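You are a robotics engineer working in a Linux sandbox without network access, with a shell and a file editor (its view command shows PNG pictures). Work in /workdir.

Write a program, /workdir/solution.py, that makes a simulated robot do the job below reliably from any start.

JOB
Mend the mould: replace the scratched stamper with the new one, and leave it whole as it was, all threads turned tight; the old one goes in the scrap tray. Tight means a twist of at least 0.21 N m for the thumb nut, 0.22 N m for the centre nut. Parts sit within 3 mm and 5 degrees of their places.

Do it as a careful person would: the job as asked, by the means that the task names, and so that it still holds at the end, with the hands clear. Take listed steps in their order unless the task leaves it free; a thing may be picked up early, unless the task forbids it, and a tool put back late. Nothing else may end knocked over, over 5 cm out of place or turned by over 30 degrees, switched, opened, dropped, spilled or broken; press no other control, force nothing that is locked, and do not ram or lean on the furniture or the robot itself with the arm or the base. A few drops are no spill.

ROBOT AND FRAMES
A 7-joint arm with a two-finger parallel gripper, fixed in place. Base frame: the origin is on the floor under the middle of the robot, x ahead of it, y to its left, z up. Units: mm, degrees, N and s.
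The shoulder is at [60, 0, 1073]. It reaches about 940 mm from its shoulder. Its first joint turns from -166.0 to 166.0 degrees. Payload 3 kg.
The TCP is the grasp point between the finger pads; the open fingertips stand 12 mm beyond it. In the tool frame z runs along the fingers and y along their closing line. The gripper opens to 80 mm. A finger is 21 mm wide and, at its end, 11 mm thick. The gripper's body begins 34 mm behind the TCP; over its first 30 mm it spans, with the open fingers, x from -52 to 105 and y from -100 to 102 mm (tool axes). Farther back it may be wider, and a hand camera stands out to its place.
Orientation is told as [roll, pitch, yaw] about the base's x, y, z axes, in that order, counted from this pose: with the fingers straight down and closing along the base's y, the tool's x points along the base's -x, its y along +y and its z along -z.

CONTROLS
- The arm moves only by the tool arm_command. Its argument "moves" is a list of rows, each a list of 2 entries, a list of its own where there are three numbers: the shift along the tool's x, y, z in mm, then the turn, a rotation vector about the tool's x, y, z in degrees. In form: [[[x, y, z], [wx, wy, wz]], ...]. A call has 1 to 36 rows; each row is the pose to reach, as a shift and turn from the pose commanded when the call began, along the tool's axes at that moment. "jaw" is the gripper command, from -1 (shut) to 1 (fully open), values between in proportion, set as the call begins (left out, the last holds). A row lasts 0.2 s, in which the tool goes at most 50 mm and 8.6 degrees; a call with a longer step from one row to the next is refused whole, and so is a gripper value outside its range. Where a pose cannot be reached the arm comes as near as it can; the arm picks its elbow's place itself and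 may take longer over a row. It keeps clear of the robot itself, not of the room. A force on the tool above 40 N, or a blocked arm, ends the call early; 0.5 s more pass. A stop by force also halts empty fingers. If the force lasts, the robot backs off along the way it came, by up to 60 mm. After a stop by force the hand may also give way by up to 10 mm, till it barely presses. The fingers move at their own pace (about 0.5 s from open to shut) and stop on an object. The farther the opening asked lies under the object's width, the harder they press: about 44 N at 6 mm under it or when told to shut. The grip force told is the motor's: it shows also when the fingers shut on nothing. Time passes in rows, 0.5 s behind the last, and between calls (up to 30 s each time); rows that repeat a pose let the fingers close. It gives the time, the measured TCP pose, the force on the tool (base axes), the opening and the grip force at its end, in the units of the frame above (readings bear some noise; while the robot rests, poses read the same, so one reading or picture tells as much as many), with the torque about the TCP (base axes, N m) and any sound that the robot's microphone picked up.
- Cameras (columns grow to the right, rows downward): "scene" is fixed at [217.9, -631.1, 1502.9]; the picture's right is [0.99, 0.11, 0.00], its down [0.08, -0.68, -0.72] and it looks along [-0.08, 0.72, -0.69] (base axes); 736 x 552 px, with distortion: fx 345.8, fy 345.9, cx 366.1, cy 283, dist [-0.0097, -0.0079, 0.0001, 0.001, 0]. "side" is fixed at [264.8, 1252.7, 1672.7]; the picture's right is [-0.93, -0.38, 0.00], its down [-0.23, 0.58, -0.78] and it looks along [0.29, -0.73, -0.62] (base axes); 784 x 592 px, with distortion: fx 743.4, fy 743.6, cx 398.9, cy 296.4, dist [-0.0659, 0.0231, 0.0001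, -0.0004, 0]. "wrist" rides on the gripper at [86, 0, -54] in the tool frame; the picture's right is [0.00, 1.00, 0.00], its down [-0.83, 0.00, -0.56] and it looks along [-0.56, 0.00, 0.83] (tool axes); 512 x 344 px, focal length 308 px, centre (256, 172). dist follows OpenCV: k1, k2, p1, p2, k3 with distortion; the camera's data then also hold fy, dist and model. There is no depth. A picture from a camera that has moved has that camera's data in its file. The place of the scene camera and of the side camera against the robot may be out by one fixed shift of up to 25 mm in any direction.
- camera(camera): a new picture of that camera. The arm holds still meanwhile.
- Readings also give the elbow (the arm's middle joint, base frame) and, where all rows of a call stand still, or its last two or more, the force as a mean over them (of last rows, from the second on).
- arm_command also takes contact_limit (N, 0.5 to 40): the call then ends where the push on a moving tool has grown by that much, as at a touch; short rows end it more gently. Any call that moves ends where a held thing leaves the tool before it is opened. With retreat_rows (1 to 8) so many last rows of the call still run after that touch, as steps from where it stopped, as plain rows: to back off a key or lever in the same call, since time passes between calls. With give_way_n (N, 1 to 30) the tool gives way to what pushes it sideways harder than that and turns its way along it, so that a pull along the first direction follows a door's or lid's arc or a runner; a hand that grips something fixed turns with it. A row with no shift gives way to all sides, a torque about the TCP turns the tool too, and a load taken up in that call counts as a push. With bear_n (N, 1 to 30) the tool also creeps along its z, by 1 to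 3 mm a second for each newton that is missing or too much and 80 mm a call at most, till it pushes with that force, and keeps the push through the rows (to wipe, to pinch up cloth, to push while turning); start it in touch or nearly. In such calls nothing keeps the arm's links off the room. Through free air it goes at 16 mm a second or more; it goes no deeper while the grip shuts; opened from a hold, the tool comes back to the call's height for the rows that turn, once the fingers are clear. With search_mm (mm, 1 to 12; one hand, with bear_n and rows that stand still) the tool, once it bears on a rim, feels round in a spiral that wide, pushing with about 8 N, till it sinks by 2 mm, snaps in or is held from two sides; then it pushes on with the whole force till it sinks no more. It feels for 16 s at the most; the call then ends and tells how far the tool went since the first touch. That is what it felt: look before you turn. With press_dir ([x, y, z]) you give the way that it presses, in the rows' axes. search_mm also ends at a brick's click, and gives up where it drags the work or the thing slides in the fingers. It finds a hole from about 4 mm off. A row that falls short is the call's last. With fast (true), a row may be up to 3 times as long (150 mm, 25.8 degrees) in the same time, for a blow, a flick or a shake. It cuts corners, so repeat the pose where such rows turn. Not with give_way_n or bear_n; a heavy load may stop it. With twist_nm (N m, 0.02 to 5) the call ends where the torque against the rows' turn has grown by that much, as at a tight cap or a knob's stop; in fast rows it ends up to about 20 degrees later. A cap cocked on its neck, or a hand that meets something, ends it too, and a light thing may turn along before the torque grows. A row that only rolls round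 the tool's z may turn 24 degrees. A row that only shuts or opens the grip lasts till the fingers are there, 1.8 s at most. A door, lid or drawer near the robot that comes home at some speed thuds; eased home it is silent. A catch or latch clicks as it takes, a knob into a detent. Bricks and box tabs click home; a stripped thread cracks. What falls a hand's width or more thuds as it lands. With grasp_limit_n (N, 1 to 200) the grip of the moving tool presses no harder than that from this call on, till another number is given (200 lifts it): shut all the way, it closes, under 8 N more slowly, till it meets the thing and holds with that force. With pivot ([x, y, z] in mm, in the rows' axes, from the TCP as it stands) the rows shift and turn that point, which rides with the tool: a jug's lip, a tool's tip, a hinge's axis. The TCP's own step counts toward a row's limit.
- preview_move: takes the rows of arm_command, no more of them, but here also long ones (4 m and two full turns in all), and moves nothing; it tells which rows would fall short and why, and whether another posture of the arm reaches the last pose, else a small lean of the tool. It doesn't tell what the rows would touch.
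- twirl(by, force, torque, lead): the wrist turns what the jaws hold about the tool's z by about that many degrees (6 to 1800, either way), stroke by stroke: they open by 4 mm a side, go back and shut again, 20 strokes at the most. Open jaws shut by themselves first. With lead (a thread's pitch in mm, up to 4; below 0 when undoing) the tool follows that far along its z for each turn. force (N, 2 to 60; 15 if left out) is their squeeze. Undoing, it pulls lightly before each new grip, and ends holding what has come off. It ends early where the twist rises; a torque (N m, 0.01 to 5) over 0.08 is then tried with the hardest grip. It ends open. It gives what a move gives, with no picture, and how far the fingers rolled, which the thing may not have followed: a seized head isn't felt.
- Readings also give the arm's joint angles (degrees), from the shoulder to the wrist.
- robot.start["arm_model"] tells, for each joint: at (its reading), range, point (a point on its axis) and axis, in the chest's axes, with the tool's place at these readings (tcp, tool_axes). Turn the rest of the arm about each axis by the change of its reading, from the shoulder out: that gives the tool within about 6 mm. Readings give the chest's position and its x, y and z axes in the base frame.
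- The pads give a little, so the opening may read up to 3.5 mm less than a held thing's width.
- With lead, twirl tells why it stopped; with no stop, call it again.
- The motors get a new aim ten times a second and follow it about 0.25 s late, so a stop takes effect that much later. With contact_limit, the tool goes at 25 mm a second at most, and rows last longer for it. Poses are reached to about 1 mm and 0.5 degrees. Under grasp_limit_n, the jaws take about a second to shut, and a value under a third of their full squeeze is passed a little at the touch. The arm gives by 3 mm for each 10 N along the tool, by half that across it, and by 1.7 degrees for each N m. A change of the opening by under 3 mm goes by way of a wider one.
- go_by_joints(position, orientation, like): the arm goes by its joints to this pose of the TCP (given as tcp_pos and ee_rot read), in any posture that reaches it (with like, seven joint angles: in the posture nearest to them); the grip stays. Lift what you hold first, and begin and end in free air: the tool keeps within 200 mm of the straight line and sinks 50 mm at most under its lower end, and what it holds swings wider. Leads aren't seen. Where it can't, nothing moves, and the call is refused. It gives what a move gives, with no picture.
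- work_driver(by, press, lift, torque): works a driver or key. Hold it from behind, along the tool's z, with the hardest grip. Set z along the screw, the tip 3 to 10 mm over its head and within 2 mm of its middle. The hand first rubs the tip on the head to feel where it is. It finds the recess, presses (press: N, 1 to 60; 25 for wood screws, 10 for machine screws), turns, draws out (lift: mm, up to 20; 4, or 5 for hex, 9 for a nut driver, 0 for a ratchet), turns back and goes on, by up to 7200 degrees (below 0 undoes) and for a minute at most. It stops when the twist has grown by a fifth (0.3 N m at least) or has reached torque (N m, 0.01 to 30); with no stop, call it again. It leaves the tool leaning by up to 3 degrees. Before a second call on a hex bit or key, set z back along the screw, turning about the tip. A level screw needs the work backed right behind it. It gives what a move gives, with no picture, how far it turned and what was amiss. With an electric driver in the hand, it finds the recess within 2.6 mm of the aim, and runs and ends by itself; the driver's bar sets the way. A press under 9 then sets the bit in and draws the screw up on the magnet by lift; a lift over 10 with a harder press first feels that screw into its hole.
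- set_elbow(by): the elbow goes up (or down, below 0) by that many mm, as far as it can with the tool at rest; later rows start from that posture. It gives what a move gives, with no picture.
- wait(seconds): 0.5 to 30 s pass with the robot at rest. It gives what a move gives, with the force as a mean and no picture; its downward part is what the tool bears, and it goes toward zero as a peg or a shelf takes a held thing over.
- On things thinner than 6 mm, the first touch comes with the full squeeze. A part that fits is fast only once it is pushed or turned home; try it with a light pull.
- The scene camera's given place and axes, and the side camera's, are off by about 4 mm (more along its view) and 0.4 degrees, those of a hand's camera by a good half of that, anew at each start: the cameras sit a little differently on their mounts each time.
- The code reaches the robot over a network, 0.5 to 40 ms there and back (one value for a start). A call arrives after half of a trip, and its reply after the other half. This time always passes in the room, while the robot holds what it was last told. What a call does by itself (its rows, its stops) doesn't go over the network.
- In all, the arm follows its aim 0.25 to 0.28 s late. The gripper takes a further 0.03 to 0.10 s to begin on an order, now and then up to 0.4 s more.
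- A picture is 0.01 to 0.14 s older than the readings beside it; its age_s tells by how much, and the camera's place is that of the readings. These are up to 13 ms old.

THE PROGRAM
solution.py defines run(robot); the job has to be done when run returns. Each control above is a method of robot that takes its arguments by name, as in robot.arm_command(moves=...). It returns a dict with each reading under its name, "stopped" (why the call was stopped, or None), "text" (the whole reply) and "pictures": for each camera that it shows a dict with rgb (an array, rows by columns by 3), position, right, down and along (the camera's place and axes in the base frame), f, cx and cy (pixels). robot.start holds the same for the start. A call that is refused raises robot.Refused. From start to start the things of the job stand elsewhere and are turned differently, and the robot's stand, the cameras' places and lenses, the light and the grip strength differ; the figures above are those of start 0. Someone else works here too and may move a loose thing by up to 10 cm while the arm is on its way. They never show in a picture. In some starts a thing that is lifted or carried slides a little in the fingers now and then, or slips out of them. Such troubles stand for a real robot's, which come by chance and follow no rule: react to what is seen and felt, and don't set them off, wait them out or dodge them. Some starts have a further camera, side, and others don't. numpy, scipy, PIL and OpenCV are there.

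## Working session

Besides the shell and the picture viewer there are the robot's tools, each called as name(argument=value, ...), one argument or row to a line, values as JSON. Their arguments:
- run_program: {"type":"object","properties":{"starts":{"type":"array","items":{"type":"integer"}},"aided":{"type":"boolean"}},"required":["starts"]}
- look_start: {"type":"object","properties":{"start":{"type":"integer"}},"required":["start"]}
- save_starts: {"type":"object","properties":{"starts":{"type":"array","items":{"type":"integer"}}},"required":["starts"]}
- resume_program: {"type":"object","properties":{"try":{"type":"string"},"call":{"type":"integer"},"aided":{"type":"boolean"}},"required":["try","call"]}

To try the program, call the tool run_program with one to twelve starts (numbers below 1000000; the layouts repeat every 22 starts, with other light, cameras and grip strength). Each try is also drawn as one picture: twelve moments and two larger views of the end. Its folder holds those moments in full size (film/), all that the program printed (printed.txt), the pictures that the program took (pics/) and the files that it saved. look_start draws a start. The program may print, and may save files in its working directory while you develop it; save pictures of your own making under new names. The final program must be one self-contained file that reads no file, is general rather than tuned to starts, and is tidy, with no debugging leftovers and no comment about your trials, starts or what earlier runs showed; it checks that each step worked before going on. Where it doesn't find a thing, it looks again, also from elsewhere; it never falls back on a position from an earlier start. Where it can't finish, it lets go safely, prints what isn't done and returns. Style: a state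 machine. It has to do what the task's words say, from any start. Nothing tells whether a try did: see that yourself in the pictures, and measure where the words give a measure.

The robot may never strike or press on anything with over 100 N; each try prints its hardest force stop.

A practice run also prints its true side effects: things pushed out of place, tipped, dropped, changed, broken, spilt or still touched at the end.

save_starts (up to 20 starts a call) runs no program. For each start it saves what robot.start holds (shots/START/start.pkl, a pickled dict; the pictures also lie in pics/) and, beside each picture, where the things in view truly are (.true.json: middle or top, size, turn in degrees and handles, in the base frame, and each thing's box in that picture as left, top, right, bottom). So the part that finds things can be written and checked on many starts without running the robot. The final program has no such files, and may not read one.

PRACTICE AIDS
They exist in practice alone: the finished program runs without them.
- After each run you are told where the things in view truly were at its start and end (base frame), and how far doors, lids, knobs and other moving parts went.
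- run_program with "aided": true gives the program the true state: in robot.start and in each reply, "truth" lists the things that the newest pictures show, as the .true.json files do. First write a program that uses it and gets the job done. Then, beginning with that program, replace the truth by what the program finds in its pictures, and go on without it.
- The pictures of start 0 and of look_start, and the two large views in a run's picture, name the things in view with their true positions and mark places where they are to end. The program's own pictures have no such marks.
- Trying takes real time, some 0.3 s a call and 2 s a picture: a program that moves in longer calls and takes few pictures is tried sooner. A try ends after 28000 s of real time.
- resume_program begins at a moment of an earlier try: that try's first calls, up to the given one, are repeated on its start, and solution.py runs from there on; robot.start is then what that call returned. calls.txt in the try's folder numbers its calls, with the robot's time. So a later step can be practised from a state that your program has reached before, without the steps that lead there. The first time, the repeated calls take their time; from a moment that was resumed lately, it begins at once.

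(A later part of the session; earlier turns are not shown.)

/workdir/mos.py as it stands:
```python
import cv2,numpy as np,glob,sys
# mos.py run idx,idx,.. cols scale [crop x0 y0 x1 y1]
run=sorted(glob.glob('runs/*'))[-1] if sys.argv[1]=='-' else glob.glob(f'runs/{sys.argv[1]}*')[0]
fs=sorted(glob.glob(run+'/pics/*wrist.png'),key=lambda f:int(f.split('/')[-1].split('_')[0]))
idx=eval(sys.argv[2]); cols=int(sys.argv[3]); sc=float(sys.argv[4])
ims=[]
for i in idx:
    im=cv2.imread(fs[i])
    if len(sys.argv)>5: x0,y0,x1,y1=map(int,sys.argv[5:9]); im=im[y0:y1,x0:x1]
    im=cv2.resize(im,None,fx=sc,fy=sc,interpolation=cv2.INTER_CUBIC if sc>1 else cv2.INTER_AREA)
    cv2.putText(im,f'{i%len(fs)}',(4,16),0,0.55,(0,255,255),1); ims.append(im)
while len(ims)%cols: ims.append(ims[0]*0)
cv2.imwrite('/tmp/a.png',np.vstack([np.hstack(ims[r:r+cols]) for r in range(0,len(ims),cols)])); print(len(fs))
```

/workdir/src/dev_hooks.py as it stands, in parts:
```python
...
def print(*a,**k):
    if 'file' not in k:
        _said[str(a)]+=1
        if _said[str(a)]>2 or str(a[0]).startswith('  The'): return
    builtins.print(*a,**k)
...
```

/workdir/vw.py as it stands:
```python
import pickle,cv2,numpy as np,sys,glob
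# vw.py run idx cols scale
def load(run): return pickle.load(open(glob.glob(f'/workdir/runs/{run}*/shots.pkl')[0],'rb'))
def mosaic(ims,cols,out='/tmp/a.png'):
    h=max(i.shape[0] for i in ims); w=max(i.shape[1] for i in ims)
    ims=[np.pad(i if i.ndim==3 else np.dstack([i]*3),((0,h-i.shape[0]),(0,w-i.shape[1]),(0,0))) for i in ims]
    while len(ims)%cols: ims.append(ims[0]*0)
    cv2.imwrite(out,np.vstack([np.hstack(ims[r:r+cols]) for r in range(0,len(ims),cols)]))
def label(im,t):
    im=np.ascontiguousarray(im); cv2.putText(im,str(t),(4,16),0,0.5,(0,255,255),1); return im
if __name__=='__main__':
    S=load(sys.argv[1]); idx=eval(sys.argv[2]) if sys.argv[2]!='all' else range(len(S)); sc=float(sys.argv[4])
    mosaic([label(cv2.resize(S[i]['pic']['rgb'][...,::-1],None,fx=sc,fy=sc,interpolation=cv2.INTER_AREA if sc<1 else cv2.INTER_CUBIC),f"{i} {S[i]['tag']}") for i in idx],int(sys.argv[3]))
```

```bash
cd /workdir; sed -n 1680,2170p solution.py
```

```text
            goal = place + part.kind.height / 2 * UP
            pos, rot = self.release_pose(goal)
            site.travel(pos + 35.0 * UP, rot)
            view = self.measure_load()
            if not part.kind.small or self.scout.is_bare(view, place, part):
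                if self.lower(*self.release_pose(goal)):
                    break
                site.bench.strike_out(place)
        else:
            raise Trouble(f"the {part.name} could not be put down")
        self.let_go()
        part.flat = part.rot[2, 2] > 0.98 and abs(part.pos[2] - goal[2]) < 5.0
        if part.flat:
            part.pos, part.rot = at_height(part.pos, goal[2]), aligning(part.rot[:, 2]) @ part.rot
            part.stage = Stage.PARKED

    def park(self, part):
        """Takes a part from where it has been seen to a spot on the bench."""
        spot = self.ring_spot(part) if part.kind is RING else self.choose_spot(part)
        goal, rots = spot + part.kind.height / 2 * UP, turn_z(np.array(ANY_TURN))
        if self.site.bench.bears(part) and apart(part.pos, goal) < 12.0:
            part.stage = Stage.PARKED
            return
        grasp = part.rot[2, 2] > 0.85 and self.choose_grasp(part, goal, rots)
        if not grasp and part.kind is RING:
            grasp = self.choose_grasp(part, goal, rots, angles=ANY_TURN)
        if not grasp and part.kind.small:
            grasp = self.rough_grasp(part)
            if not grasp:
                return self.drag_out(part)
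        if not grasp:
            raise Trouble(f"the {part.name} lies where the fingers cannot get at it")
        self.take(part, *grasp)
        self.park_load(None if part.kind.small else spot)

    def fetch(self, part, goal, rots, leans=LEANS):
        """Picks a part up in a grasp that serves at a goal; if there is none, it is moved first."""
        for _ in range(4):
            grasp = part.rot[2, 2] > (0.99 if part.kind.small else 0.85) and self.choose_grasp(part, goal, rots, leans)
            if grasp:
                return self.take(part, *grasp)
            self.site.bench.strike_out(part.pos)
            self.park(part)
            self.scout.locate(part)
        raise Trouble(f"no grasp of the {part.name} serves")

    def seat_pose(self, part, rot):
        """The tool's pose that has the held part at its seat."""
        if part.kind is RING:
            rot = self.site.bench.rot @ self.site.load.rot.T
        return self.level_pose(part.seat, rot)

    def hover(self, part, rot):
        """Brings the held part right over its stud; gives the tool's pose with it seated."""
        site = self.site
        site.travel(*self.seat_pose(part, rot))
        for _ in range(3):
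            self.measure_load()
            pos, rot = self.seat_pose(part, self.arm.rot)
            change = apart(pos, self.arm.pos) + norm(turn_vector(rot.T @ self.arm.rot))
            self.arm.move(at_height(pos, site.lowest(site.relief(), pos, rot, 6.0)), rot, 25.0, contact_limit=5.0)
            if change < 2.0:
                break
        return pos, rot

    def feel_for_hole(self):
        arm = self.arm
        arm.send([(arm.pos, arm.rot)] * 5, search_mm=4.0, **arm.bearing_down(5.0))

    def slip_on(self, part):
        """Lowers the held washer, stamper or ring over its studs on to its seat."""
        arm = self.arm
        rot = self.release_pose(part.seat)[1] if part.kind is not RING else arm.rot
        for attempt in range(5):
            pos, rot = self.hover(part, rot)
            if self.slide_down(part, pos[2]):
                return self.let_go()
            if not self.draw_up():
                raise Trouble(f"the {part.name} is stuck")
        self.park_load()
        raise Trouble(f"the {part.name} does not go on")

    def slide_down(self, part, home):
        """Feels down to the height at which the held part is seated; true if it gets there."""
        arm, stalls = self.arm, 0
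        for _ in range(8):
            before = arm.pos[2]
            arm.feel(home - 3.0, force=4.0, speed=8.0)
            if arm.pos[2] < home + 2.5:
                return True
            stalls = stalls + 1 if before - arm.pos[2] < 1.5 else 0
            if stalls > 1:
                break
            if stalls and part.kind is not RING:
                self.feel_for_hole()
            else:
                self.ease()
                home = self.seat_pose(part, arm.rot)[0][2]
        return False


# ---------------------------------------------------------------- threads

RUNNING_GRIP = 20       # N; the fingers slip before they can harm a thread
SNUG = 0.12             # N m
TIGHT = (0.35, 0.33, 0.31, 0.29, 0.27)  # N m, for each new grip


@dataclass
class Strokes:
    """The range of rolls through which the hand can turn a nut."""
    lean: float
    least: float
    most: float

    @property
    def span(self):
        return self.most - self.least


class Spanner:
    """Turns nuts with the fingers, stroke by stroke."""

    def __init__(self, site, handler):
        self.site, self.handler, self.arm = site, handler, site.arm

    @staticmethod
    def pose(nut, lean, roll, height=0.0):
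        return (nut.seat + holds(nut.kind, lean)[0][0] + height * UP, tool_rotation(bearing(nut.seat) + roll, lean))

    def plan(self, nut):
        relief, plans = self.site.relief(nut), []
        rolls = np.arange(ROLL_RANGE[0] + 5.0, ROLL_RANGE[1] - 4.0, 5.0)
        for lean in LEANS[:4]:
            free = [relief.admits(*self.pose(nut, lean, roll), nut.kind.width + SPARE) for roll in rolls]
            ends = np.flatnonzero(np.diff(np.r_[False, free, False])).reshape(-1, 2)
            plans += [Strokes(lean, rolls[first], rolls[last - 1]) for first, last in ends]
        if not plans or max(plan.span for plan in plans) < 30.0:
            raise GiveUp(f"the {nut.name} cannot be reached")
        return max(plans, key=lambda plan: plan.span - 2.0 * plan.lean)

    def regrip(self, nut, plan, roll, height, force):
        """Opens, goes round to a roll, and grips the nut, which is that high over its seat."""
        arm = self.arm
        pos, rot = self.pose(nut, plan.lean, roll, height)
        if apart(arm.pos, pos) > 5.0 or abs(arm.pos[2] - pos[2]) > 12.0:
            self.handler.reach_for(pos, rot, nut.kind.width + SPARE)
        else:
            arm.set_jaw(nut.kind.width + SPARE)
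            arm.move(pos, tool_rotation(tool_yaw(arm.rot), plan.lean), speed=40.0)
            if abs(tool_roll(arm.pos, arm.rot) - roll) > 1.0:
                arm.spin(tool_roll(arm.pos, arm.rot) - roll)
            arm.move(pos, rot, speed=40.0)
        arm.grip(nut.kind.width, force)
        nut.pos, nut.rot = nut.seat + height * UP, np.eye(3)

    def comes_off(self):
        """Pulls lightly at the gripped nut."""
        return not self.arm.feel(self.arm.pos[2] + 7.0, force=4.0, speed=5.0)

    def unscrew(self, nut):
        """Undoes a nut and lifts it off its stud; one that fell on to it is first turned into its thread."""
        plan, turns = self.plan(nut), 0.0
        start = max(0.0, nut.pos[2] - nut.seat[2])
        if start > 0.5 * THREAD_LENGTH:
            self.regrip(nut, plan, plan.most, start, RUNNING_GRIP)
            self.arm.spin(plan.span, **self.arm.bearing_down(3.0))
        while turns < 14.0:
            self.regrip(nut, plan, plan.least, min(start + PITCH * turns, 10.0),
                        HARDEST if start + PITCH * turns < 2.5 else FIRM)
            self.arm.spin(-plan.span, lead=PITCH, bound=True)
            turns += plan.span / 360.0
            height = self.arm.pos[2]
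            if start + PITCH * turns > THREAD_LENGTH - 2.0 and self.comes_off():
                nut.pos = nut.pos + (self.arm.pos[2] - height + PITCH * plan.span / 360.0) * UP
                return self.handler.lift(nut)
        raise Trouble(f"the {nut.name} does not come off")

    def start_thread(self, nut, plan):
        """Sets the held nut on its stud and turns it till the thread holds it.

        A nut that sinks past the thread's start is the wrong way up; it is put down to be turned over.
        """
        site, arm, handler = self.site, self.arm, self.handler
        for attempt in range(6):
            if site.load_pose()[1][2, 2] < 0.9:
                break
            pos, _ = handler.hover(nut, self.pose(nut, plan.lean, plan.most)[1])
            if arm.feel(pos[2] + 2.0, force=3.0):
                if attempt % 2:
                    handler.feel_for_hole()
                arm.spin(plan.span, **arm.bearing_down(5.0))
            height = site.load_pose()[0][2] - nut.seat[2]
            if height < 0.4 * THREAD_LENGTH and handler.draw_up():
                site.load.rot = site.load.rot @ FINGERS_DOWN
            elif not self.comes_off():
                site.load, nut.stage = None, Stage.MOUNTED
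                return height
        handler.park_load()
        raise Trouble(f"the thread of the {nut.name} does not take")

    def run_down(self, nut, plan, height):
        for stroke in range(int(12.0 * 360.0 / plan.span)):
            self.regrip(nut, plan, plan.most, max(0.0, height - PITCH * stroke * plan.span / 360.0), RUNNING_GRIP)
            if self.arm.spin(plan.span, lead=PITCH * (nut.pos[2] > nut.seat[2]), bound=True, twist_nm=SNUG):
                return self.leave(nut)
        raise Trouble(f"the {nut.name} does not come home")

    def tighten(self, nut):
        """Turns a nut on by small steps till it has twice borne the whole twist."""
        arm, plan = self.arm, self.plan(nut)
        span = min(plan.span, 90.0)
        for twist in TIGHT:
            self.regrip(nut, plan, np.clip(60.0, plan.least + span, plan.most), 0.0, HARDEST)
            borne = 0
            for _ in range(int(span / 4.0)):
                arm.spin(4.0, step=2.0, bound=True)
                borne += arm.reading["ft_torque"][2] > twist
                if borne > 1:
                    return self.leave(nut)
        raise Trouble(f"the {nut.name} does not get tight")

    def leave(self, nut):
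        self.arm.set_jaw(nut.kind.width + SPARE)
        self.arm.rise(self.arm.pos[2] + 30.0, speed=25.0, contact_limit=10.0)

# ---------------------------------------------------------------- the job

class State(Enum):
    SURVEY = auto()
    UNSCREW_THUMB_NUTS = auto()
    LIFT_WASHERS = auto()
    LIFT_RING = auto()
    UNSCREW_CENTRE_NUT = auto()
    SCRAP_OLD_STAMPER = auto()
    FIT_NEW_STAMPER = auto()
    SCREW_ON_CENTRE_NUT = auto()
    FIT_RING = auto()
    FIT_WASHERS = auto()
    SCREW_ON_THUMB_NUTS = auto()
    TIGHTEN_THUMB_NUTS = auto()
    INSPECT = auto()
    DONE = auto()


MOST_TROUBLES = 25      # in one state


class Job:
    """Each state's method checks its own work and gives the next state.

    After a trouble the hand is freed and the state is entered again; it goes on with what is left.
    """

    def __init__(self, robot):
        self.site = Site(robot)
        self.arm = self.site.arm
        self.scout = Scout(self.site)
        self.handler = Handler(self.site, self.scout)
        self.spanner = Spanner(self.site, self.handler)
        self.thumb_nuts, self.washers = [], []
        self.ring = self.centre_nut = self.old = self.new = None
        self.at_work = None
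        self.troubles = (Trouble, robot.Refused)

    def run(self):
        state, setbacks = State.SURVEY, Counter()
        try:
            while state is not State.DONE:
                try:
                    state = getattr(self, state.name.lower())()
                except self.troubles as trouble:
                    print(f"{state.name}: {trouble}")
                    setbacks[state] += 1
                    if setbacks[state] > MOST_TROUBLES:
                        raise GiveUp(trouble) from trouble
                    self.free_hand()
            print("The mould is mended.")
        except GiveUp as reason:
            self.free_hand()
            print(f"Not done from {state.name} on: {reason}.")
            for part in self.site.parts:
                print(f"  The {part.name} is {part.stage.value}.")
        self.withdraw()

    def free_hand(self):
        """Puts a held part down, or notes where a lost one went; then opens the fingers and rises."""
        site, arm = self.site, self.arm
        with suppress(GiveUp, *self.troubles):
            if site.load and arm.held_width and self.handler.draw_up():
                self.handler.park_load()
        with suppress(*self.troubles):
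            if site.load and arm.held_width:
                arm.feel(site.bench.level + 13.0, force=3.0, speed=15.0)
        if site.load:
            site.load.part.pos, site.load.part.rot = site.load_pose()
            site.load.part.lost = True
        elif self.at_work and self.at_work.stage is Stage.PARKED:
            self.at_work.stage = Stage.LOOSE
        site.load, arm.held_width = None, None
        with suppress(*self.troubles):
            arm.set_jaw(min(arm.width + SPARE, 80.0))
            arm.rise(arm.pos[2] + 35.0, speed=25.0, contact_limit=12.0)
        with suppress(*self.troubles):
            if site.bench and arm.is_wound_up():
                site.unwind()

    def withdraw(self):
        if self.site.bench:
            try:
                self.arm.rise(self.site.bench.face[2] + 150.0)
            except self.troubles:
                print("The hand could not be drawn back further.")

    # ------------------------------------------------------------ steps shared by the states

    def on_own_stud(self, nut):
        return apart(nut.pos, nut.seat) < 3.0 and nut.pos[2] < nut.seat[2] + 11.0

    def take_off(self, part):
        """Takes a part off the mould, or from where it fell, and lays it on the bench."""
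        self.at_work = part
        for _ in range(8):
            if part.stage is Stage.LOOSE:
                self.scout.locate(part)
            if part.kind is RING and self.site.bench.bears(part):
                part.stage = Stage.PARKED
            if part.stage is Stage.PARKED:
                return
            if part.kind in (THUMB_NUT, CENTRE_NUT) and self.on_own_stud(part):
                self.spanner.unscrew(part)
                self.handler.park_load()
            else:
                self.handler.park(part)
        raise Trouble(f"the {part.name} does not lie flat")

    def put_on(self, part):
        """Puts a washer, the ring or the new stamper at its place."""
        self.at_work = part
        if part.stage is Stage.FITTED:
            return
        self.scout.locate(part)
        if norm(part.pos - part.seat) > 3.5 or not self.scout.is_seated(part):
            rots = [self.site.bench.rot] if part.kind is RING else turn_z(np.array(ANY_TURN))
            self.handler.fetch(part, part.seat, rots)
            self.handler.slip_on(part)
            if not self.scout.is_seated(part):
                raise Trouble(f"the {part.name} is not at its place")
        part.pos, part.rot, part.stage = part.seat, self.site.bench.rot, Stage.FITTED

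    def screw_on(self, nut):
        """Runs a nut down its stud till it is snug."""
        self.at_work = nut
        if nut.stage in (Stage.FITTED, Stage.TIGHT):
            return
        plan = self.spanner.plan(nut)
        if nut.stage is not Stage.MOUNTED:
            self.scout.locate(nut)
        if self.on_own_stud(nut):
            self.spanner.unscrew(nut)
        else:
            self.handler.fetch(nut, nut.seat, turn_z(np.array(ANY_TURN)), [plan.lean])
        self.spanner.run_down(nut, plan, self.spanner.start_thread(nut, plan))
        if not self.scout.is_seated(nut):
            raise Trouble(f"the {nut.name} binds before it is home")
        nut.pos, nut.stage = nut.seat, Stage.FITTED

    def tighten(self, nut):
        self.at_work = nut
        if nut.stage is not Stage.TIGHT:
            self.spanner.tighten(nut)
            nut.stage = Stage.TIGHT

    def is_scrapped(self):
        """Looks whether the old stamper lies flat inside the tray."""
        old, bench = self.old, self.site.bench
        self.scout.locate(old)
        return (bench.in_tray(old.pos) > STAMPER.radius and tilt_of(old.rot) < 3.0
                and old.pos[2] < bench.level + TRAY_FLOOR + STAMPER.height / 2 + 3.0)

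    # ------------------------------------------------------------ the states

    def survey(self):
        site = self.site
        site.bench, site.parts = None, []
        face, rot, views = self.scout.find_mould()
        site.bench = Bench(face, rot)

        def part(name, kind, stud=np.zeros(3)):
            seat = face + rot @ stud + SEATS[kind] * UP
            site.parts.append(Part(name, kind, seat, seat, rot))
            return site.parts[-1]

        self.thumb_nuts = [part(f"thumb nut {k + 1}", THUMB_NUT, stud) for k, stud in enumerate(STUDS)]
        self.washers = [part(f"washer {k + 1}", WASHER, stud) for k, stud in enumerate(STUDS)]
        self.ring, self.centre_nut = part("clamp ring", RING), part("centre nut", CENTRE_NUT)
        self.old = part("scratched stamper", STAMPER)
        place = self.scout.survey(views)
        self.new = part("new stamper", STAMPER)
        self.new.pos, self.new.stage = place, Stage.PARKED
        site.bench.add_fixtures(self.new)
        self.scout.locate(self.new)
        self.scout.find_tray()
        self.handler.ring_spot(self.ring)
        return State.UNSCREW_THUMB_NUTS

    def unscrew_thumb_nuts(self):
        for nut in self.thumb_nuts:
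            self.take_off(nut)
        return State.LIFT_WASHERS

    def lift_washers(self):
        for washer in self.washers:
            self.take_off(washer)
        return State.LIFT_RING

    def lift_ring(self):
        self.take_off(self.ring)
        self.handler.kept_free = []
        return State.UNSCREW_CENTRE_NUT

    def unscrew_centre_nut(self):
        self.take_off(self.centre_nut)
        return State.SCRAP_OLD_STAMPER

    def scrap_old_stamper(self):
        old, site = self.old, self.site
        self.at_work = old
        self.scout.find_tray()
        if old.stage is Stage.MOUNTED or not self.is_scrapped():
            goal = site.bench.tray[0] + (TRAY_FLOOR + STAMPER.height / 2) * UP
            self.handler.fetch(old, goal, turn_z(np.array(ANY_TURN)))
            site.travel(*self.handler.release_pose(goal))
            self.handler.measure_load()
            self.handler.lower(*self.handler.release_pose(goal))
            self.handler.let_go()
            old.pos, old.rot, old.flat = at_height(old.pos, goal[2]), np.eye(3), True
            self.scout.find_tray()
            if not self.is_scrapped():
                raise Trouble("the scratched stamper is not inside the tray")
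        old.stage = Stage.SCRAPPED
        return State.FIT_NEW_STAMPER

    def fit_new_stamper(self):
        self.put_on(self.new)
        return State.SCREW_ON_CENTRE_NUT

    def screw_on_centre_nut(self):
        self.screw_on(self.centre_nut)
        self.tighten(self.centre_nut)
        return State.FIT_RING

    def fit_ring(self):
        self.put_on(self.ring)
        return State.FIT_WASHERS

    def fit_washers(self):
        for washer in self.washers:
            self.put_on(washer)
        return State.SCREW_ON_THUMB_NUTS

    def screw_on_thumb_nuts(self):
        for nut in self.thumb_nuts:
            self.screw_on(nut)
        return State.TIGHTEN_THUMB_NUTS

    def tighten_thumb_nuts(self):
        for nut in self.thumb_nuts:
            self.tighten(nut)
        return State.INSPECT

    def inspect(self):
        bench = self.site.bench
        self.scout.find_tray()
        if not self.is_scrapped():
            self.old.stage = Stage.LOOSE
            return State.SCRAP_OLD_STAMPER
        view = self.site.look(bench.face, 330.0, lean=-10.0)
        if find_pose([view], WHOLE_MOULD, bench.face, bench.rot, (2, 2, 2), (0, 0, 1))[2] < WELL_SEEN:
            raise GiveUp("the mould does not look whole")
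        return State.DONE


def run(robot):
    Job(robot).run()
```

```bash
cd /workdir; grep camera runs/033_start100/calls.txt | awk '{printf "%d:%s@%s ", NR, $1, $2}' | fold -w 200
```

```text
1:2@8.1 2:4@11.2 3:6@14.4 4:8@16.8 5:10@21.0 6:12@24.2 7:14@26.6 8:16@30.4 9:18@48.4 10:20@51.0 11:22@56.6 12:24@63.6 13:26@66.6 14:28@71.3 15:84@171.3 16:87@180.9 17:148@288.1 18:150@295.2 19:211@399
.8 20:214@410.6 21:227@433.1 22:230@439.8 23:241@460.8 24:243@469.2 25:254@488.1 26:256@493.9 27:263@507.4 28:276@523.2 29:285@534.5 30:289@541.4 31:292@546.5 32:353@657.2 33:358@668.1 34:360@670.7 35
:362@673.6 36:364@686.5 37:366@688.9 38:368@701.5 39:370@702.4 40:372@727.9 41:374@729.8 42:376@744.5 43:378@746.8 44:380@769.6 45:382@771.8 46:384@774.3 47:386@778.1 48:388@781.0 49:390@794.7 50:392@
799.5 51:394@825.6 52:396@828.1 53:398@841.9 54:400@844.4 55:402@847.4 56:404@863.8 57:406@869.5 58:408@892.6 59:410@895.5 60:412@908.6 61:414@914.9 62:416@938.4 63:418@941.2 64:420@944.8 65:422@958.9
 66:424@961.5 67:426@974.1 68:428@977.0 69:430@990.0 70:432@992.8 71:434@995.8 72:436@1012.5 73:438@1017.8 74:440@1041.6 75:442@1044.6 76:444@1055.4 77:446@1057.9 78:448@1060.8 79:450@1073.7 80:452@10
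79.4 81:454@1102.5 82:456@1105.5 83:458@1120.3 84:460@1126.0 85:462@1150.2 86:464@1152.7 87:466@1166.5 88:468@1168.2 89:470@1190.3 90:472@1193.0 91:474@1196.0 92:476@1208.5 93:478@1213.8 94:480@1238.0
 95:482@1240.9 96:484@1254.9 97:486@1257.2 98:488@1279.9 99:490@1281.8 100:492@1298.0 101:494@1299.8 102:496@1321.7 103:498@1324.6 104:500@1328.5 105:502@1343.5 106:504@1346.4 107:506@1361.2 108:508@1
364.2 109:510@1378.0 110:512@1383.9 111:514@1405.8 112:516@1408.6 113:518@1411.5 114:520@1426.0 115:522@1431.4 116:524@1453.7 117:526@1456.6 118:528@1473.2 119:530@1478.5 120:532@1497.6 121:534@1500.5
 122:536@1514.8 123:538@1520.6 124:540@1543.2 125:542@1546.2 126:544@1549.1 127:546@1563.9 128:548@1569.7 129:550@1593.2 130:552@1597.6 131:554@1612.9 132:556@1618.7 133:558@1639.3 134:560@1641.8 135:
562@1644.8 136:564@1662.4 137:566@1668.1 138:568@1688.8 139:570@1691.7 140:572@1705.4 141:574@1710.8 142:576@1738.5 143:578@1742.2 144:580@1745.1 145:582@1757.8 146:584@1762.5 147:586@1789.9 148:588@1
792.9 149:590@1805.5 150:592@1810.6 151:594@1834.7 152:596@1837.6 153:598@1851.3 154:600@1854.9 155:602@1857.4 156:604@1860.3 157:607@1876.1 158:609@1878.8 159:611@1900.9 160:613@1903.8 161:615@1917.5
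 162:617@1922.8 163:619@1946.8 164:621@1949.7 165:623@1965.0 166:625@1970.8 167:627@1990.5 168:629@1993.5 169:631@1996.4 170:633@2008.0 171:635@2010.9 172:637@2024.2 173:640@2028.8 174:642@2042.9 175:
644@2049.2 176:646@2071.3 177:648@2073.5 178:650@2076.5 179:652@2089.9 180:654@2093.4 181:656@2109.6 182:658@2112.3 183:660@2135.0 184:662@2140.5 185:664@2146.6 186:666@2158.9 187:669@2164.6 188:671@2
187.5 189:673@2190.5 190:675@2198.0 191:677@2214.6 192:679@2222.3 193:681@2230.9 194:683@2231.8 195:685@2252.0 196:687@2256.1 197:689@2261.4 198:691@2275.9 199:693@2282.6 200:695@2303.4 201:697@2308.7
 202:699@2322.4 203:701@2324.1 204:703@2341.1 205:705@2344.4 206:707@2346.9 207:709@2361.5 208:711@2367.3 209:713@2385.1 210:715@2387.7 211:717@2407.2 212:719@2413.2 213:728@2463.5 214:730@2466.1 215:
732@2469.1 216:734@2486.5 217:736@2488.2 218:738@2513.8 219:740@2517.5 220:742@2531.5 221:744@2537.3 222:746@2562.6 223:748@2566.1 224:750@2578.7 225:752@2584.4 226:754@2608.0 227:756@2610.3 228:758@2
612.2 229:760@2622.1 230:763@2629.8 231:765@2655.2 232:767@2658.1 233:769@2674.8 234:771@2680.3 235:773@2705.9 236:775@2708.8 237:777@2722.5 238:779@2725.6 239:781@2728.5 240:783@2746.7 241:785@2749.0
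 242:787@2772.9 243:789@2775.9 244:791@2792.4 245:793@2794.3 246:795@2819.5 247:797@2822.4 248:804@2839.5 249:807@2847.7 250:817@2865.6 251:819@2867.9 252:821@2870.8 253:823@2885.5 254:825@2890.8 255:
832@2925.0 256:834@2927.3 257:836@2930.3 258:838@2947.2 259:840@2952.5 260:847@2984.2 261:850@2988.9 262:859@3005.6 263:861@3008.0 264:863@3010.9 265:869@3030.6 266:871@3033.9 267:879@3048.0 268:887@3
061.8 269:889@3066.1 270:895@3076.3 271:897@3078.2 272:899@3081.3 273:906@3092.7 274:908@3096.9 275:916@3111.6 276:918@3115.2 277:925@3125.6 278:928@3132.1 279:936@3152.1 280:946@3171.1 281:948@3173.6
 282:950@3176.5 283:960@3202.4 284:962@3204.8 285:964@3207.7 286:971@3228.3 287:974@3234.5 288:984@3251.3 289:986@3253.7 290:988@3256.7 291:990@3272.6 292:992@3277.3 293:999@3307.7 294:1001@3326.5 295
:1009@3340.1 296:1011@3342.6 297:1013@3345.5 298:1022@3361.9 299:1024@3364.3 300:1026@3367.2 301:1033@3388.5 302:1035@3394.9 303:1085@3486.7 304:1101@3510.9 305:1110@3523.4 306:1116@3533.0 307:1120@35
39.2 308:1122@3541.8 309:1125@3547.1 310:1129@3552.3 311:1140@3566.2 312:1142@3571.3 313:1149@3581.0 314:1151@3586.5 315:1159@3599.5 316:1161@3603.7 317:1167@3611.9 318:1169@3618.1 319:1175@3629.3 320
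:1177@3633.9 321:1183@3641.9 322:1185@3646.5 323:1191@3656.6 324:1193@3659.6 325:1200@3670.3 326:1202@3675.9 327:1252@3770.2 328:1254@3773.5 329:1260@3781.6 330:1262@3788.0 331:1312@3881.1 332:1314@38
85.9 333:1320@3894.1 334:1325@3903.0 335:1327@3905.3 336:1329@3908.2 337:1336@3920.7 338:1338@3927.1 339:1388@4021.6 340:1431@4078.2 341:1433@4080.2 342:1435@4083.7 
```

```bash
cd /workdir; python mos.py 033_start100 "list(range(32,48))" 4 0.75
```

```text
343
```

View /tmp/a.png

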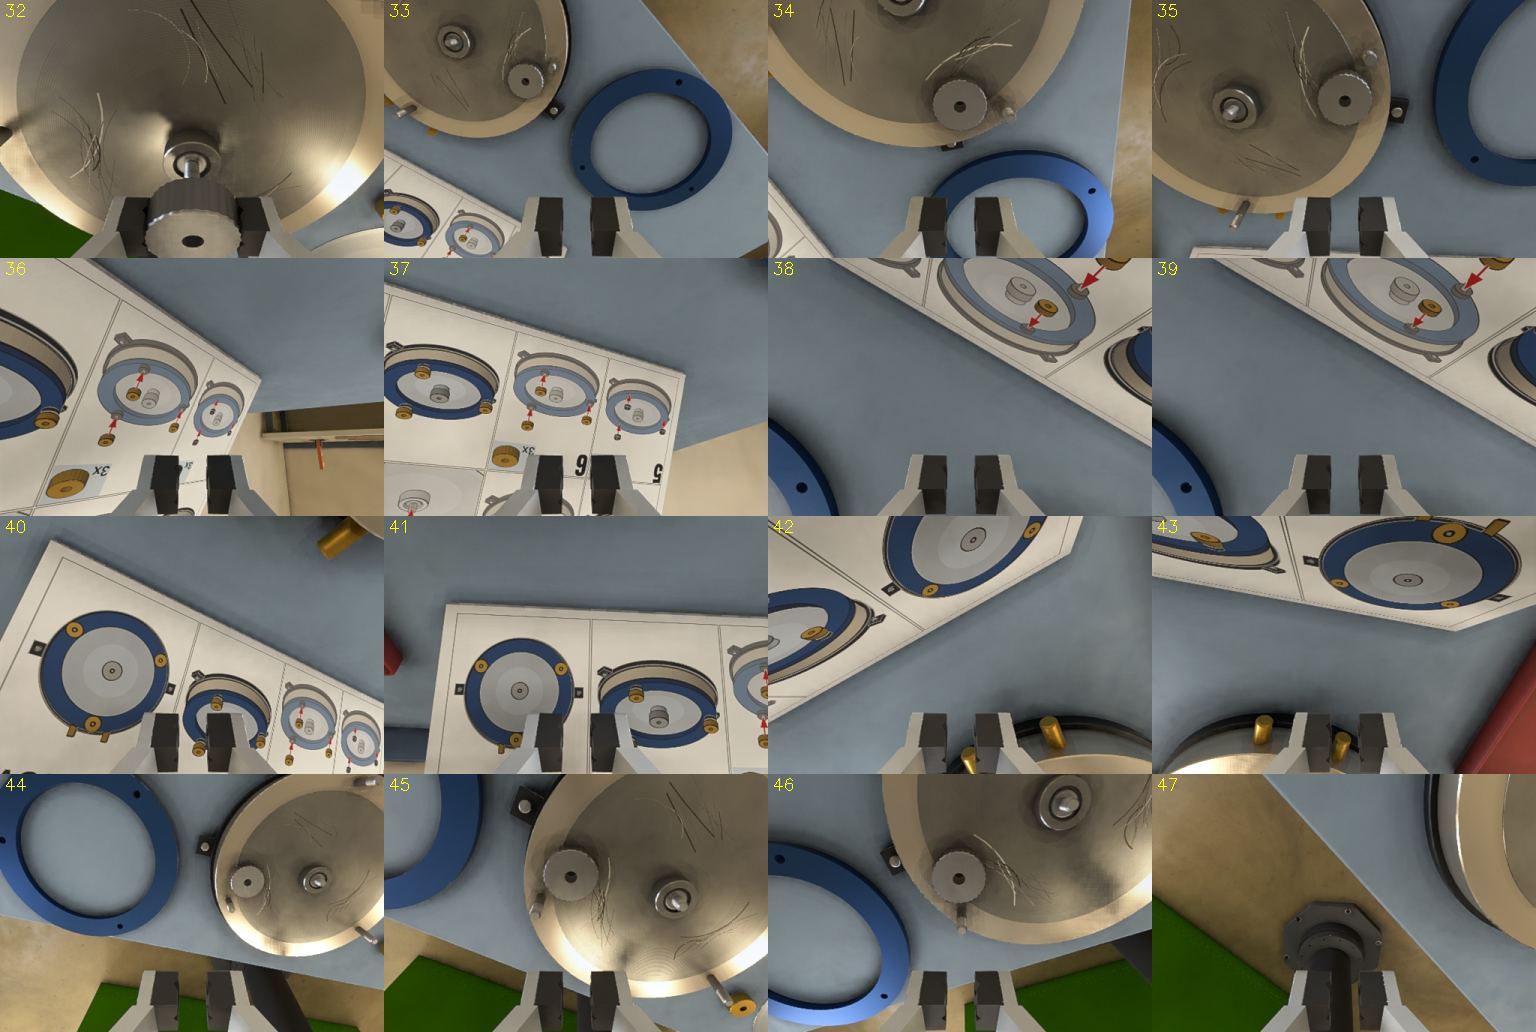

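```bash
cd /workdir; sed -n 715,732p runs/033_start100/calls.txt; sed -n 795,832p runs/033_start100/calls.txt; cat build.sh; cat lib.py; cat dev6.py | head -80; cat runs/033_start100/pics/359_wrist.json 2>/dev/null || ls runs/033_start100/pics | sed -n 66,76p
```

```text
715 2387.7 s camera
716 2407.1 s arm_command
717 2407.2 s camera
718 2413.2 s arm_command
719 2413.2 s camera
720 2439.2 s arm_command
721 2443.6 s arm_command
722 2445.0 s arm_command
723 2448.1 s arm_command
724 2454.1 s arm_command
725 2455.4 s arm_command
726 2457.4 s arm_command
727 2463.5 s arm_command
728 2463.5 s camera
729 2466.1 s arm_command
730 2466.1 s camera
731 2469.1 s arm_command
732 2469.1 s camera
795 2819.5 s camera
796 2822.3 s arm_command
797 2822.4 s camera
798 2830.2 s arm_command
799 2833.2 s arm_command
800 2835.2 s arm_command
801 2836.3 s arm_command
802 2837.8 s arm_command
803 2839.4 s arm_command
804 2839.5 s camera
805 2841.6 s arm_command
806 2847.7 s arm_command
807 2847.7 s camera
808 2850.1 s arm_command
809 2852.5 s arm_command
810 2853.9 s arm_command
811 2856.2 s arm_command
812 2857.6 s arm_command
813 2859.1 s arm_command
814 2860.2 s arm_command
815 2861.0 s arm_command
816 2865.5 s arm_command
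817 2865.6 s camera
818 2867.9 s arm_command
819 2867.9 s camera
820 2870.8 s arm_command
821 2870.8 s camera
822 2885.4 s arm_command
823 2885.5 s camera
824 2890.8 s arm_command
825 2890.8 s camera
826 2915.0 s arm_command
827 2915.8 s arm_command
828 2917.7 s arm_command
829 2919.1 s arm_command
830 2921.0 s arm_command
831 2924.9 s arm_command
832 2925.0 s camera
#!/bin/bash
# build.sh [dev [extra.py]]
cd /workdir
cat src/[a-f]_*.py > solution.py
if [ -n "$1" ]; then cat src/dev_hooks.py $2 >> solution.py; fi
python3 -m py_compile solution.py && (python3 -m pyflakes solution.py 2>/dev/null | head; wc -l solution.py)
import glob,pickle,types,sys,time
src=''.join(open(f).read() for f in sorted(glob.glob('/workdir/src/[a-f]_*.py')))
exec(compile(src,'sol','exec'),globals())
from vw import load,mosaic,label
from ortho import truth
np.set_printoptions(precision=2,suppress=True,linewidth=220)
def fake_eye(s):
    st=pickle.load(open(f'/workdir/shots/{s}/start.pkl','rb')); r=types.SimpleNamespace(start=st); return Eye(r,Arm(r))
def draw(view,items,sc=1):
    im=cv2.resize(view.picture['rgb'][...,::-1],None,fx=sc,fy=sc,interpolation=cv2.INTER_CUBIC).copy()
    m=cv2.resize(view.clear,None,fx=sc,fy=sc)<.5; im[m]=im[m]*.6
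    for shape,pos,rot in items:
        px,al,w=view.outline(shape,pos,rot)
        for p,k in zip(px,w):
            if k>0: cv2.circle(im,tuple(np.round((p+.5)*sc-.5).astype(int).tolist()),0,(0,255,0) if k==1 else (255,0,255),-1)
    return im
def cal_eye(s):
    import os
    eye=fake_eye(s); f=f'/tmp/eye{s}.pkl'
    if not os.path.exists(f):
        S=load(f'017_start{s}'); th=truth(s); C=at_height(th['centre nut']['centre'],780); yaw=th['centre nut']['yaw']+90
        eye.calibrate([eye.view(x['pic'],(x['p'],x['R'],x['w'])) for x in S[:7]],C,turn_z(yaw)); pickle.dump((eye.offset,eye.axes),open(f,'wb'))
    eye.offset,eye.axes=pickle.load(open(f,'rb')); return eye
KIND={'thumb nut':THUMB_NUT,'thick washer':WASHER,'centre nut':CENTRE_NUT,'stamper':STAMPER,'scratched stamper':STAMPER,'clamp ring':RING}
def rview(run,i):
    """view i of a dev run, and its truth"""
    d=sorted(glob.glob(f'/workdir/runs/{run}*'))[-1]; M=pickle.load(open(d+'/meta.pkl','rb'))[i]
    fs=sorted(glob.glob(d+'/pics/*wrist.png'),key=lambda f:int(f.split('/')[-1].split('_')[0]))
    n=len(pickle.load(open(d+'/meta.pkl','rb'))); f=fs[len(fs)-n+i]
    pic=dict(M['pic'],rgb=cv2.imread(f)[...,::-1].copy()); off,ax,bench=M['eye']
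    return View(pic,bench,M['p']+M['R']@off,M['R']@ax,(M['p'],M['R'],M['w'])),M['truth']

LONGEST_JOB=1300.
def DEV(job):
    site,arm,h,sp=job.site,job.arm,job.handler,job.spanner
    job.survey()
    def attempt(f,*a):
        for _ in range(8):
            try: return f(*a)
            except job.troubles as t: print('T',t); job.free_hand()
    nut=job.at_work=job.centre_nut
    sp.unscrew(nut)
    site.load.rot=site.load.rot@FINGERS_DOWN
    attempt(h.park_load)
    attempt(job.take_off,nut)
    log('FLIPPED'); attempt(job.screw_on,nut); attempt(job.tighten,nut); print(nut.stage)
106_wrist.png
1073_wrist.json
1073_wrist.png
1075_wrist.json
1075_wrist.png
1083_wrist.json
1083_wrist.png
1085_wrist.json
1085_wrist.png
1087_wrist.json
1087_wrist.png
```

```bash
cd /workdir; cat dev1.py; cat dev5.py | head -80; python mos.py 033_start100 "list(range(206,222))" 4 0.75
```

```text
def DEV(job): job.survey()

_send=Arm.send; _R={}
def _slippy(self,poses,bound=False,**o):
    job=_D.get('job'); site=job and job.site
    if site and site.load and self.held_width and not bound and 'bear_n' not in o:
        rng=_R.setdefault('rng',np.random.default_rng(int(self.robot.start['tcp_pos'][0]*10+self.robot.start['joint angles'][3]*100)))
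        way=poses[-1][0]-self.pos
        far=norm(way[:2])>20
        if (far or way[2]>8) and rng.random()<(0.33 if far else 0.08):
            k=int(rng.integers(0,len(poses)))
            if k and _send(self,poses[:k],bound,**o): return True
            log('INJECTED SLIP',site.load.part.name,site.load_pose()[0])
            rest=(poses[k:]+[poses[-1]]*3)[:3]; w=self.held_width; self.held_width=None
            _send(self,rest,True,jaw=self.jaw(w+8))
            self.held_width=w
            for _ in range(3): _send(self,[(self.pos,self.rot)]*3,True,jaw=-1.)
            return False
    return _send(self,poses,bound,**o)
Arm.send=_slippy
_p=print
def print(*a,**k):
    if 'slipped' not in str(a[0]) or 'file' in k: _p(*a,**k)
343
```

View /tmp/a.png

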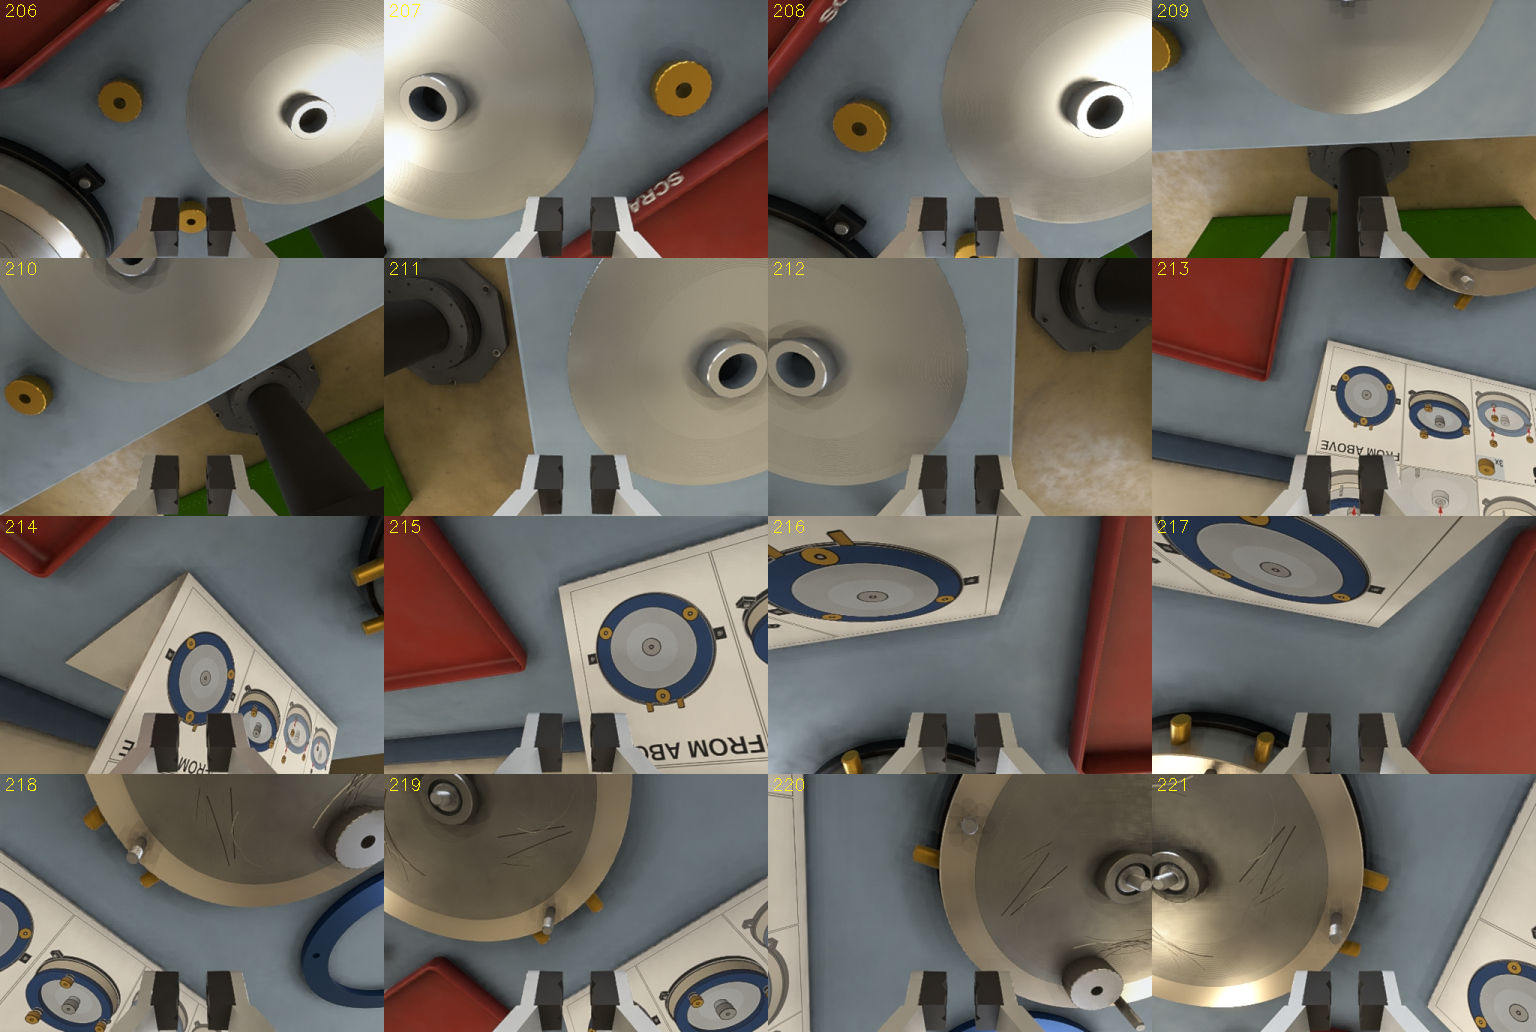

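```bash
cd /workdir; cat > solution.py <<'E'
def run(robot):
    print(robot.start["text"])
    robot.camera(camera="scene"); robot.camera(camera="wrist")
    try: robot.camera(camera="side")
    except Exception as e: print(e)
E
```

```text
(no output)
```

resume_program(
  try="033_start100",
  call=724,
)

```text
start 100: the program ran to its end; ended at 2414 s after 3 calls; force stops 0; side effects: none; picture: runs/034_start100/film.png
truly, at the start (base frame, mm): stamper middle [570.0, 32.0, 746.0], turned -88.0 degrees; clamp ring middle [618.0, 350.0, 786.0], turned -90.0 degrees; thick washer middle [722.0, 350.0, 795.0], turned -90.0 degrees; thick washer middle [566.0, 440.0, 795.0], turned -90.0 degrees; thick washer middle [566.0, 260.0, 795.0], turned -90.0 degrees; thumb nut middle [722.0, 350.0, 807.0], turned -90.0 degrees; thumb nut middle [566.0, 440.0, 807.0], turned -90.0 degrees; thumb nut middle [566.0, 260.0, 807.0], turned -90.0 degrees; centre nut middle [618.0, 350.0, 801.0], turned -90.0 degrees; scratched stamper middle [618.0, 350.0, 786.0], turned -90.0 degrees; scrap tray top [820.0, 85.0, 744.0], turned -90.0 degrees
truly, at the end (base frame, mm): stamper middle [570.0, 32.0, 746.0], turned -88.0 degrees; clamp ring middle [567.0, 625.0, 745.0], turned 0.0 degrees; thick washer middle [742.0, -101.0, 744.0], turned -90.0 degrees; thick washer middle [606.0, -113.0, 744.0], turned -135.0 degrees; thick washer middle [534.0, -113.0, 744.0], turned -120.0 degrees; thumb nut middle [659.0, 141.0, 748.0], turned 65.0 degrees; thumb nut middle [535.0, 163.0, 748.0], turned 157.0 degrees; thumb nut middle [675.0, -81.0, 748.0], turned 33.0 degrees; centre nut middle [599.0, 431.0, 789.0], turned -51.0 degrees; scratched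 stamper middle [618.0, 350.0, 786.0], turned -90.0 degrees; scrap tray top [820.0, 85.0, 744.0], turned -90.0 degrees
time: 2414.3
tcp_pos: [399.2, 675.9, 1007.3]
ee_rot: [30.8, -14.8, 40.2]
force: [-0.4, -0.1, 0.7]
ft_torque: [0.01, -0.01, 0.0]
gripper_width: 0.1
finger_force: 0.1
joint angles: [101.4, 46.0, -57.2, 88.6, 77.3, 61.2, -24.0]
elbow: [77.5, 266.9, 1258.6]
joints allow a turn about the tool's z of: [140.0, -190.0]
chest position: [0.7, -1.5, 1072.4]
chest axes: [[1.0, 0.0, 0.0], [0.0, 1.0, 0.0], [0.0, 0.0, 1.0]]
```

```bash
cd /workdir; ./build.sh; cmp solution.py final_v1.py && echo restored
```

```text
2164 solution.py
restored
```

```bash
cd /workdir; cmp solution.py final_v1.py && echo same; ls runs | tail -3; ls runs/034_start100 runs/034_start100/pics; cat runs/034_start100/printed.txt; tail -8 runs/034_start100/calls.txt
```

```text
same
033_start106
033_start107
034_start100
runs/034_start100:
calls.txt
film
film.png
pics
printed.txt
solution.py

runs/034_start100/pics:
794_scene.json
794_scene.png
795_wrist.json
795_wrist.png
796_side.json
796_side.png
time: 2414.3
tcp_pos: [399.2, 675.9, 1007.3]
ee_rot: [30.8, -14.8, 40.2]
force: [-0.4, -0.1, 0.7]
ft_torque: [0.01, -0.01, 0.0]
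gripper_width: 0.1
finger_force: 0.1
joint angles: [101.4, 46.0, -57.2, 88.6, 77.3, 61.2, -24.0]
elbow: [77.5, 266.9, 1258.6]
joints allow a turn about the tool's z of: [140.0, -190.0]
chest position: [0.7, -1.5, 1072.4]
chest axes: [[1.0, 0.0, 0.0], [0.0, 1.0, 0.0], [0.0, 0.0, 1.0]]
720 2399.6 s arm_command
721 2403.8 s arm_command
722 2405.2 s arm_command
723 2408.3 s arm_command
724 2414.3 s arm_command
725 2414.3 s camera
726 2414.4 s camera
727 2414.4 s camera
```

```bash
cd /workdir; python -c "
import cv2,numpy as np
d='runs/034_start100/pics/'
a,b,c=[cv2.imread(d+f) for f in ('794_scene.png','795_wrist.png','796_side.png')]
W=np.zeros((940,1520,3),np.uint8); W[:a.shape[0],:a.shape[1]]=a[:,:736]; W[:c.shape[0],736:736+c.shape[1]]=c[:,:784]; W[596:596+344,:512]=b
cv2.imwrite('/tmp/a.png',W)"
```

```text
(no output)
```

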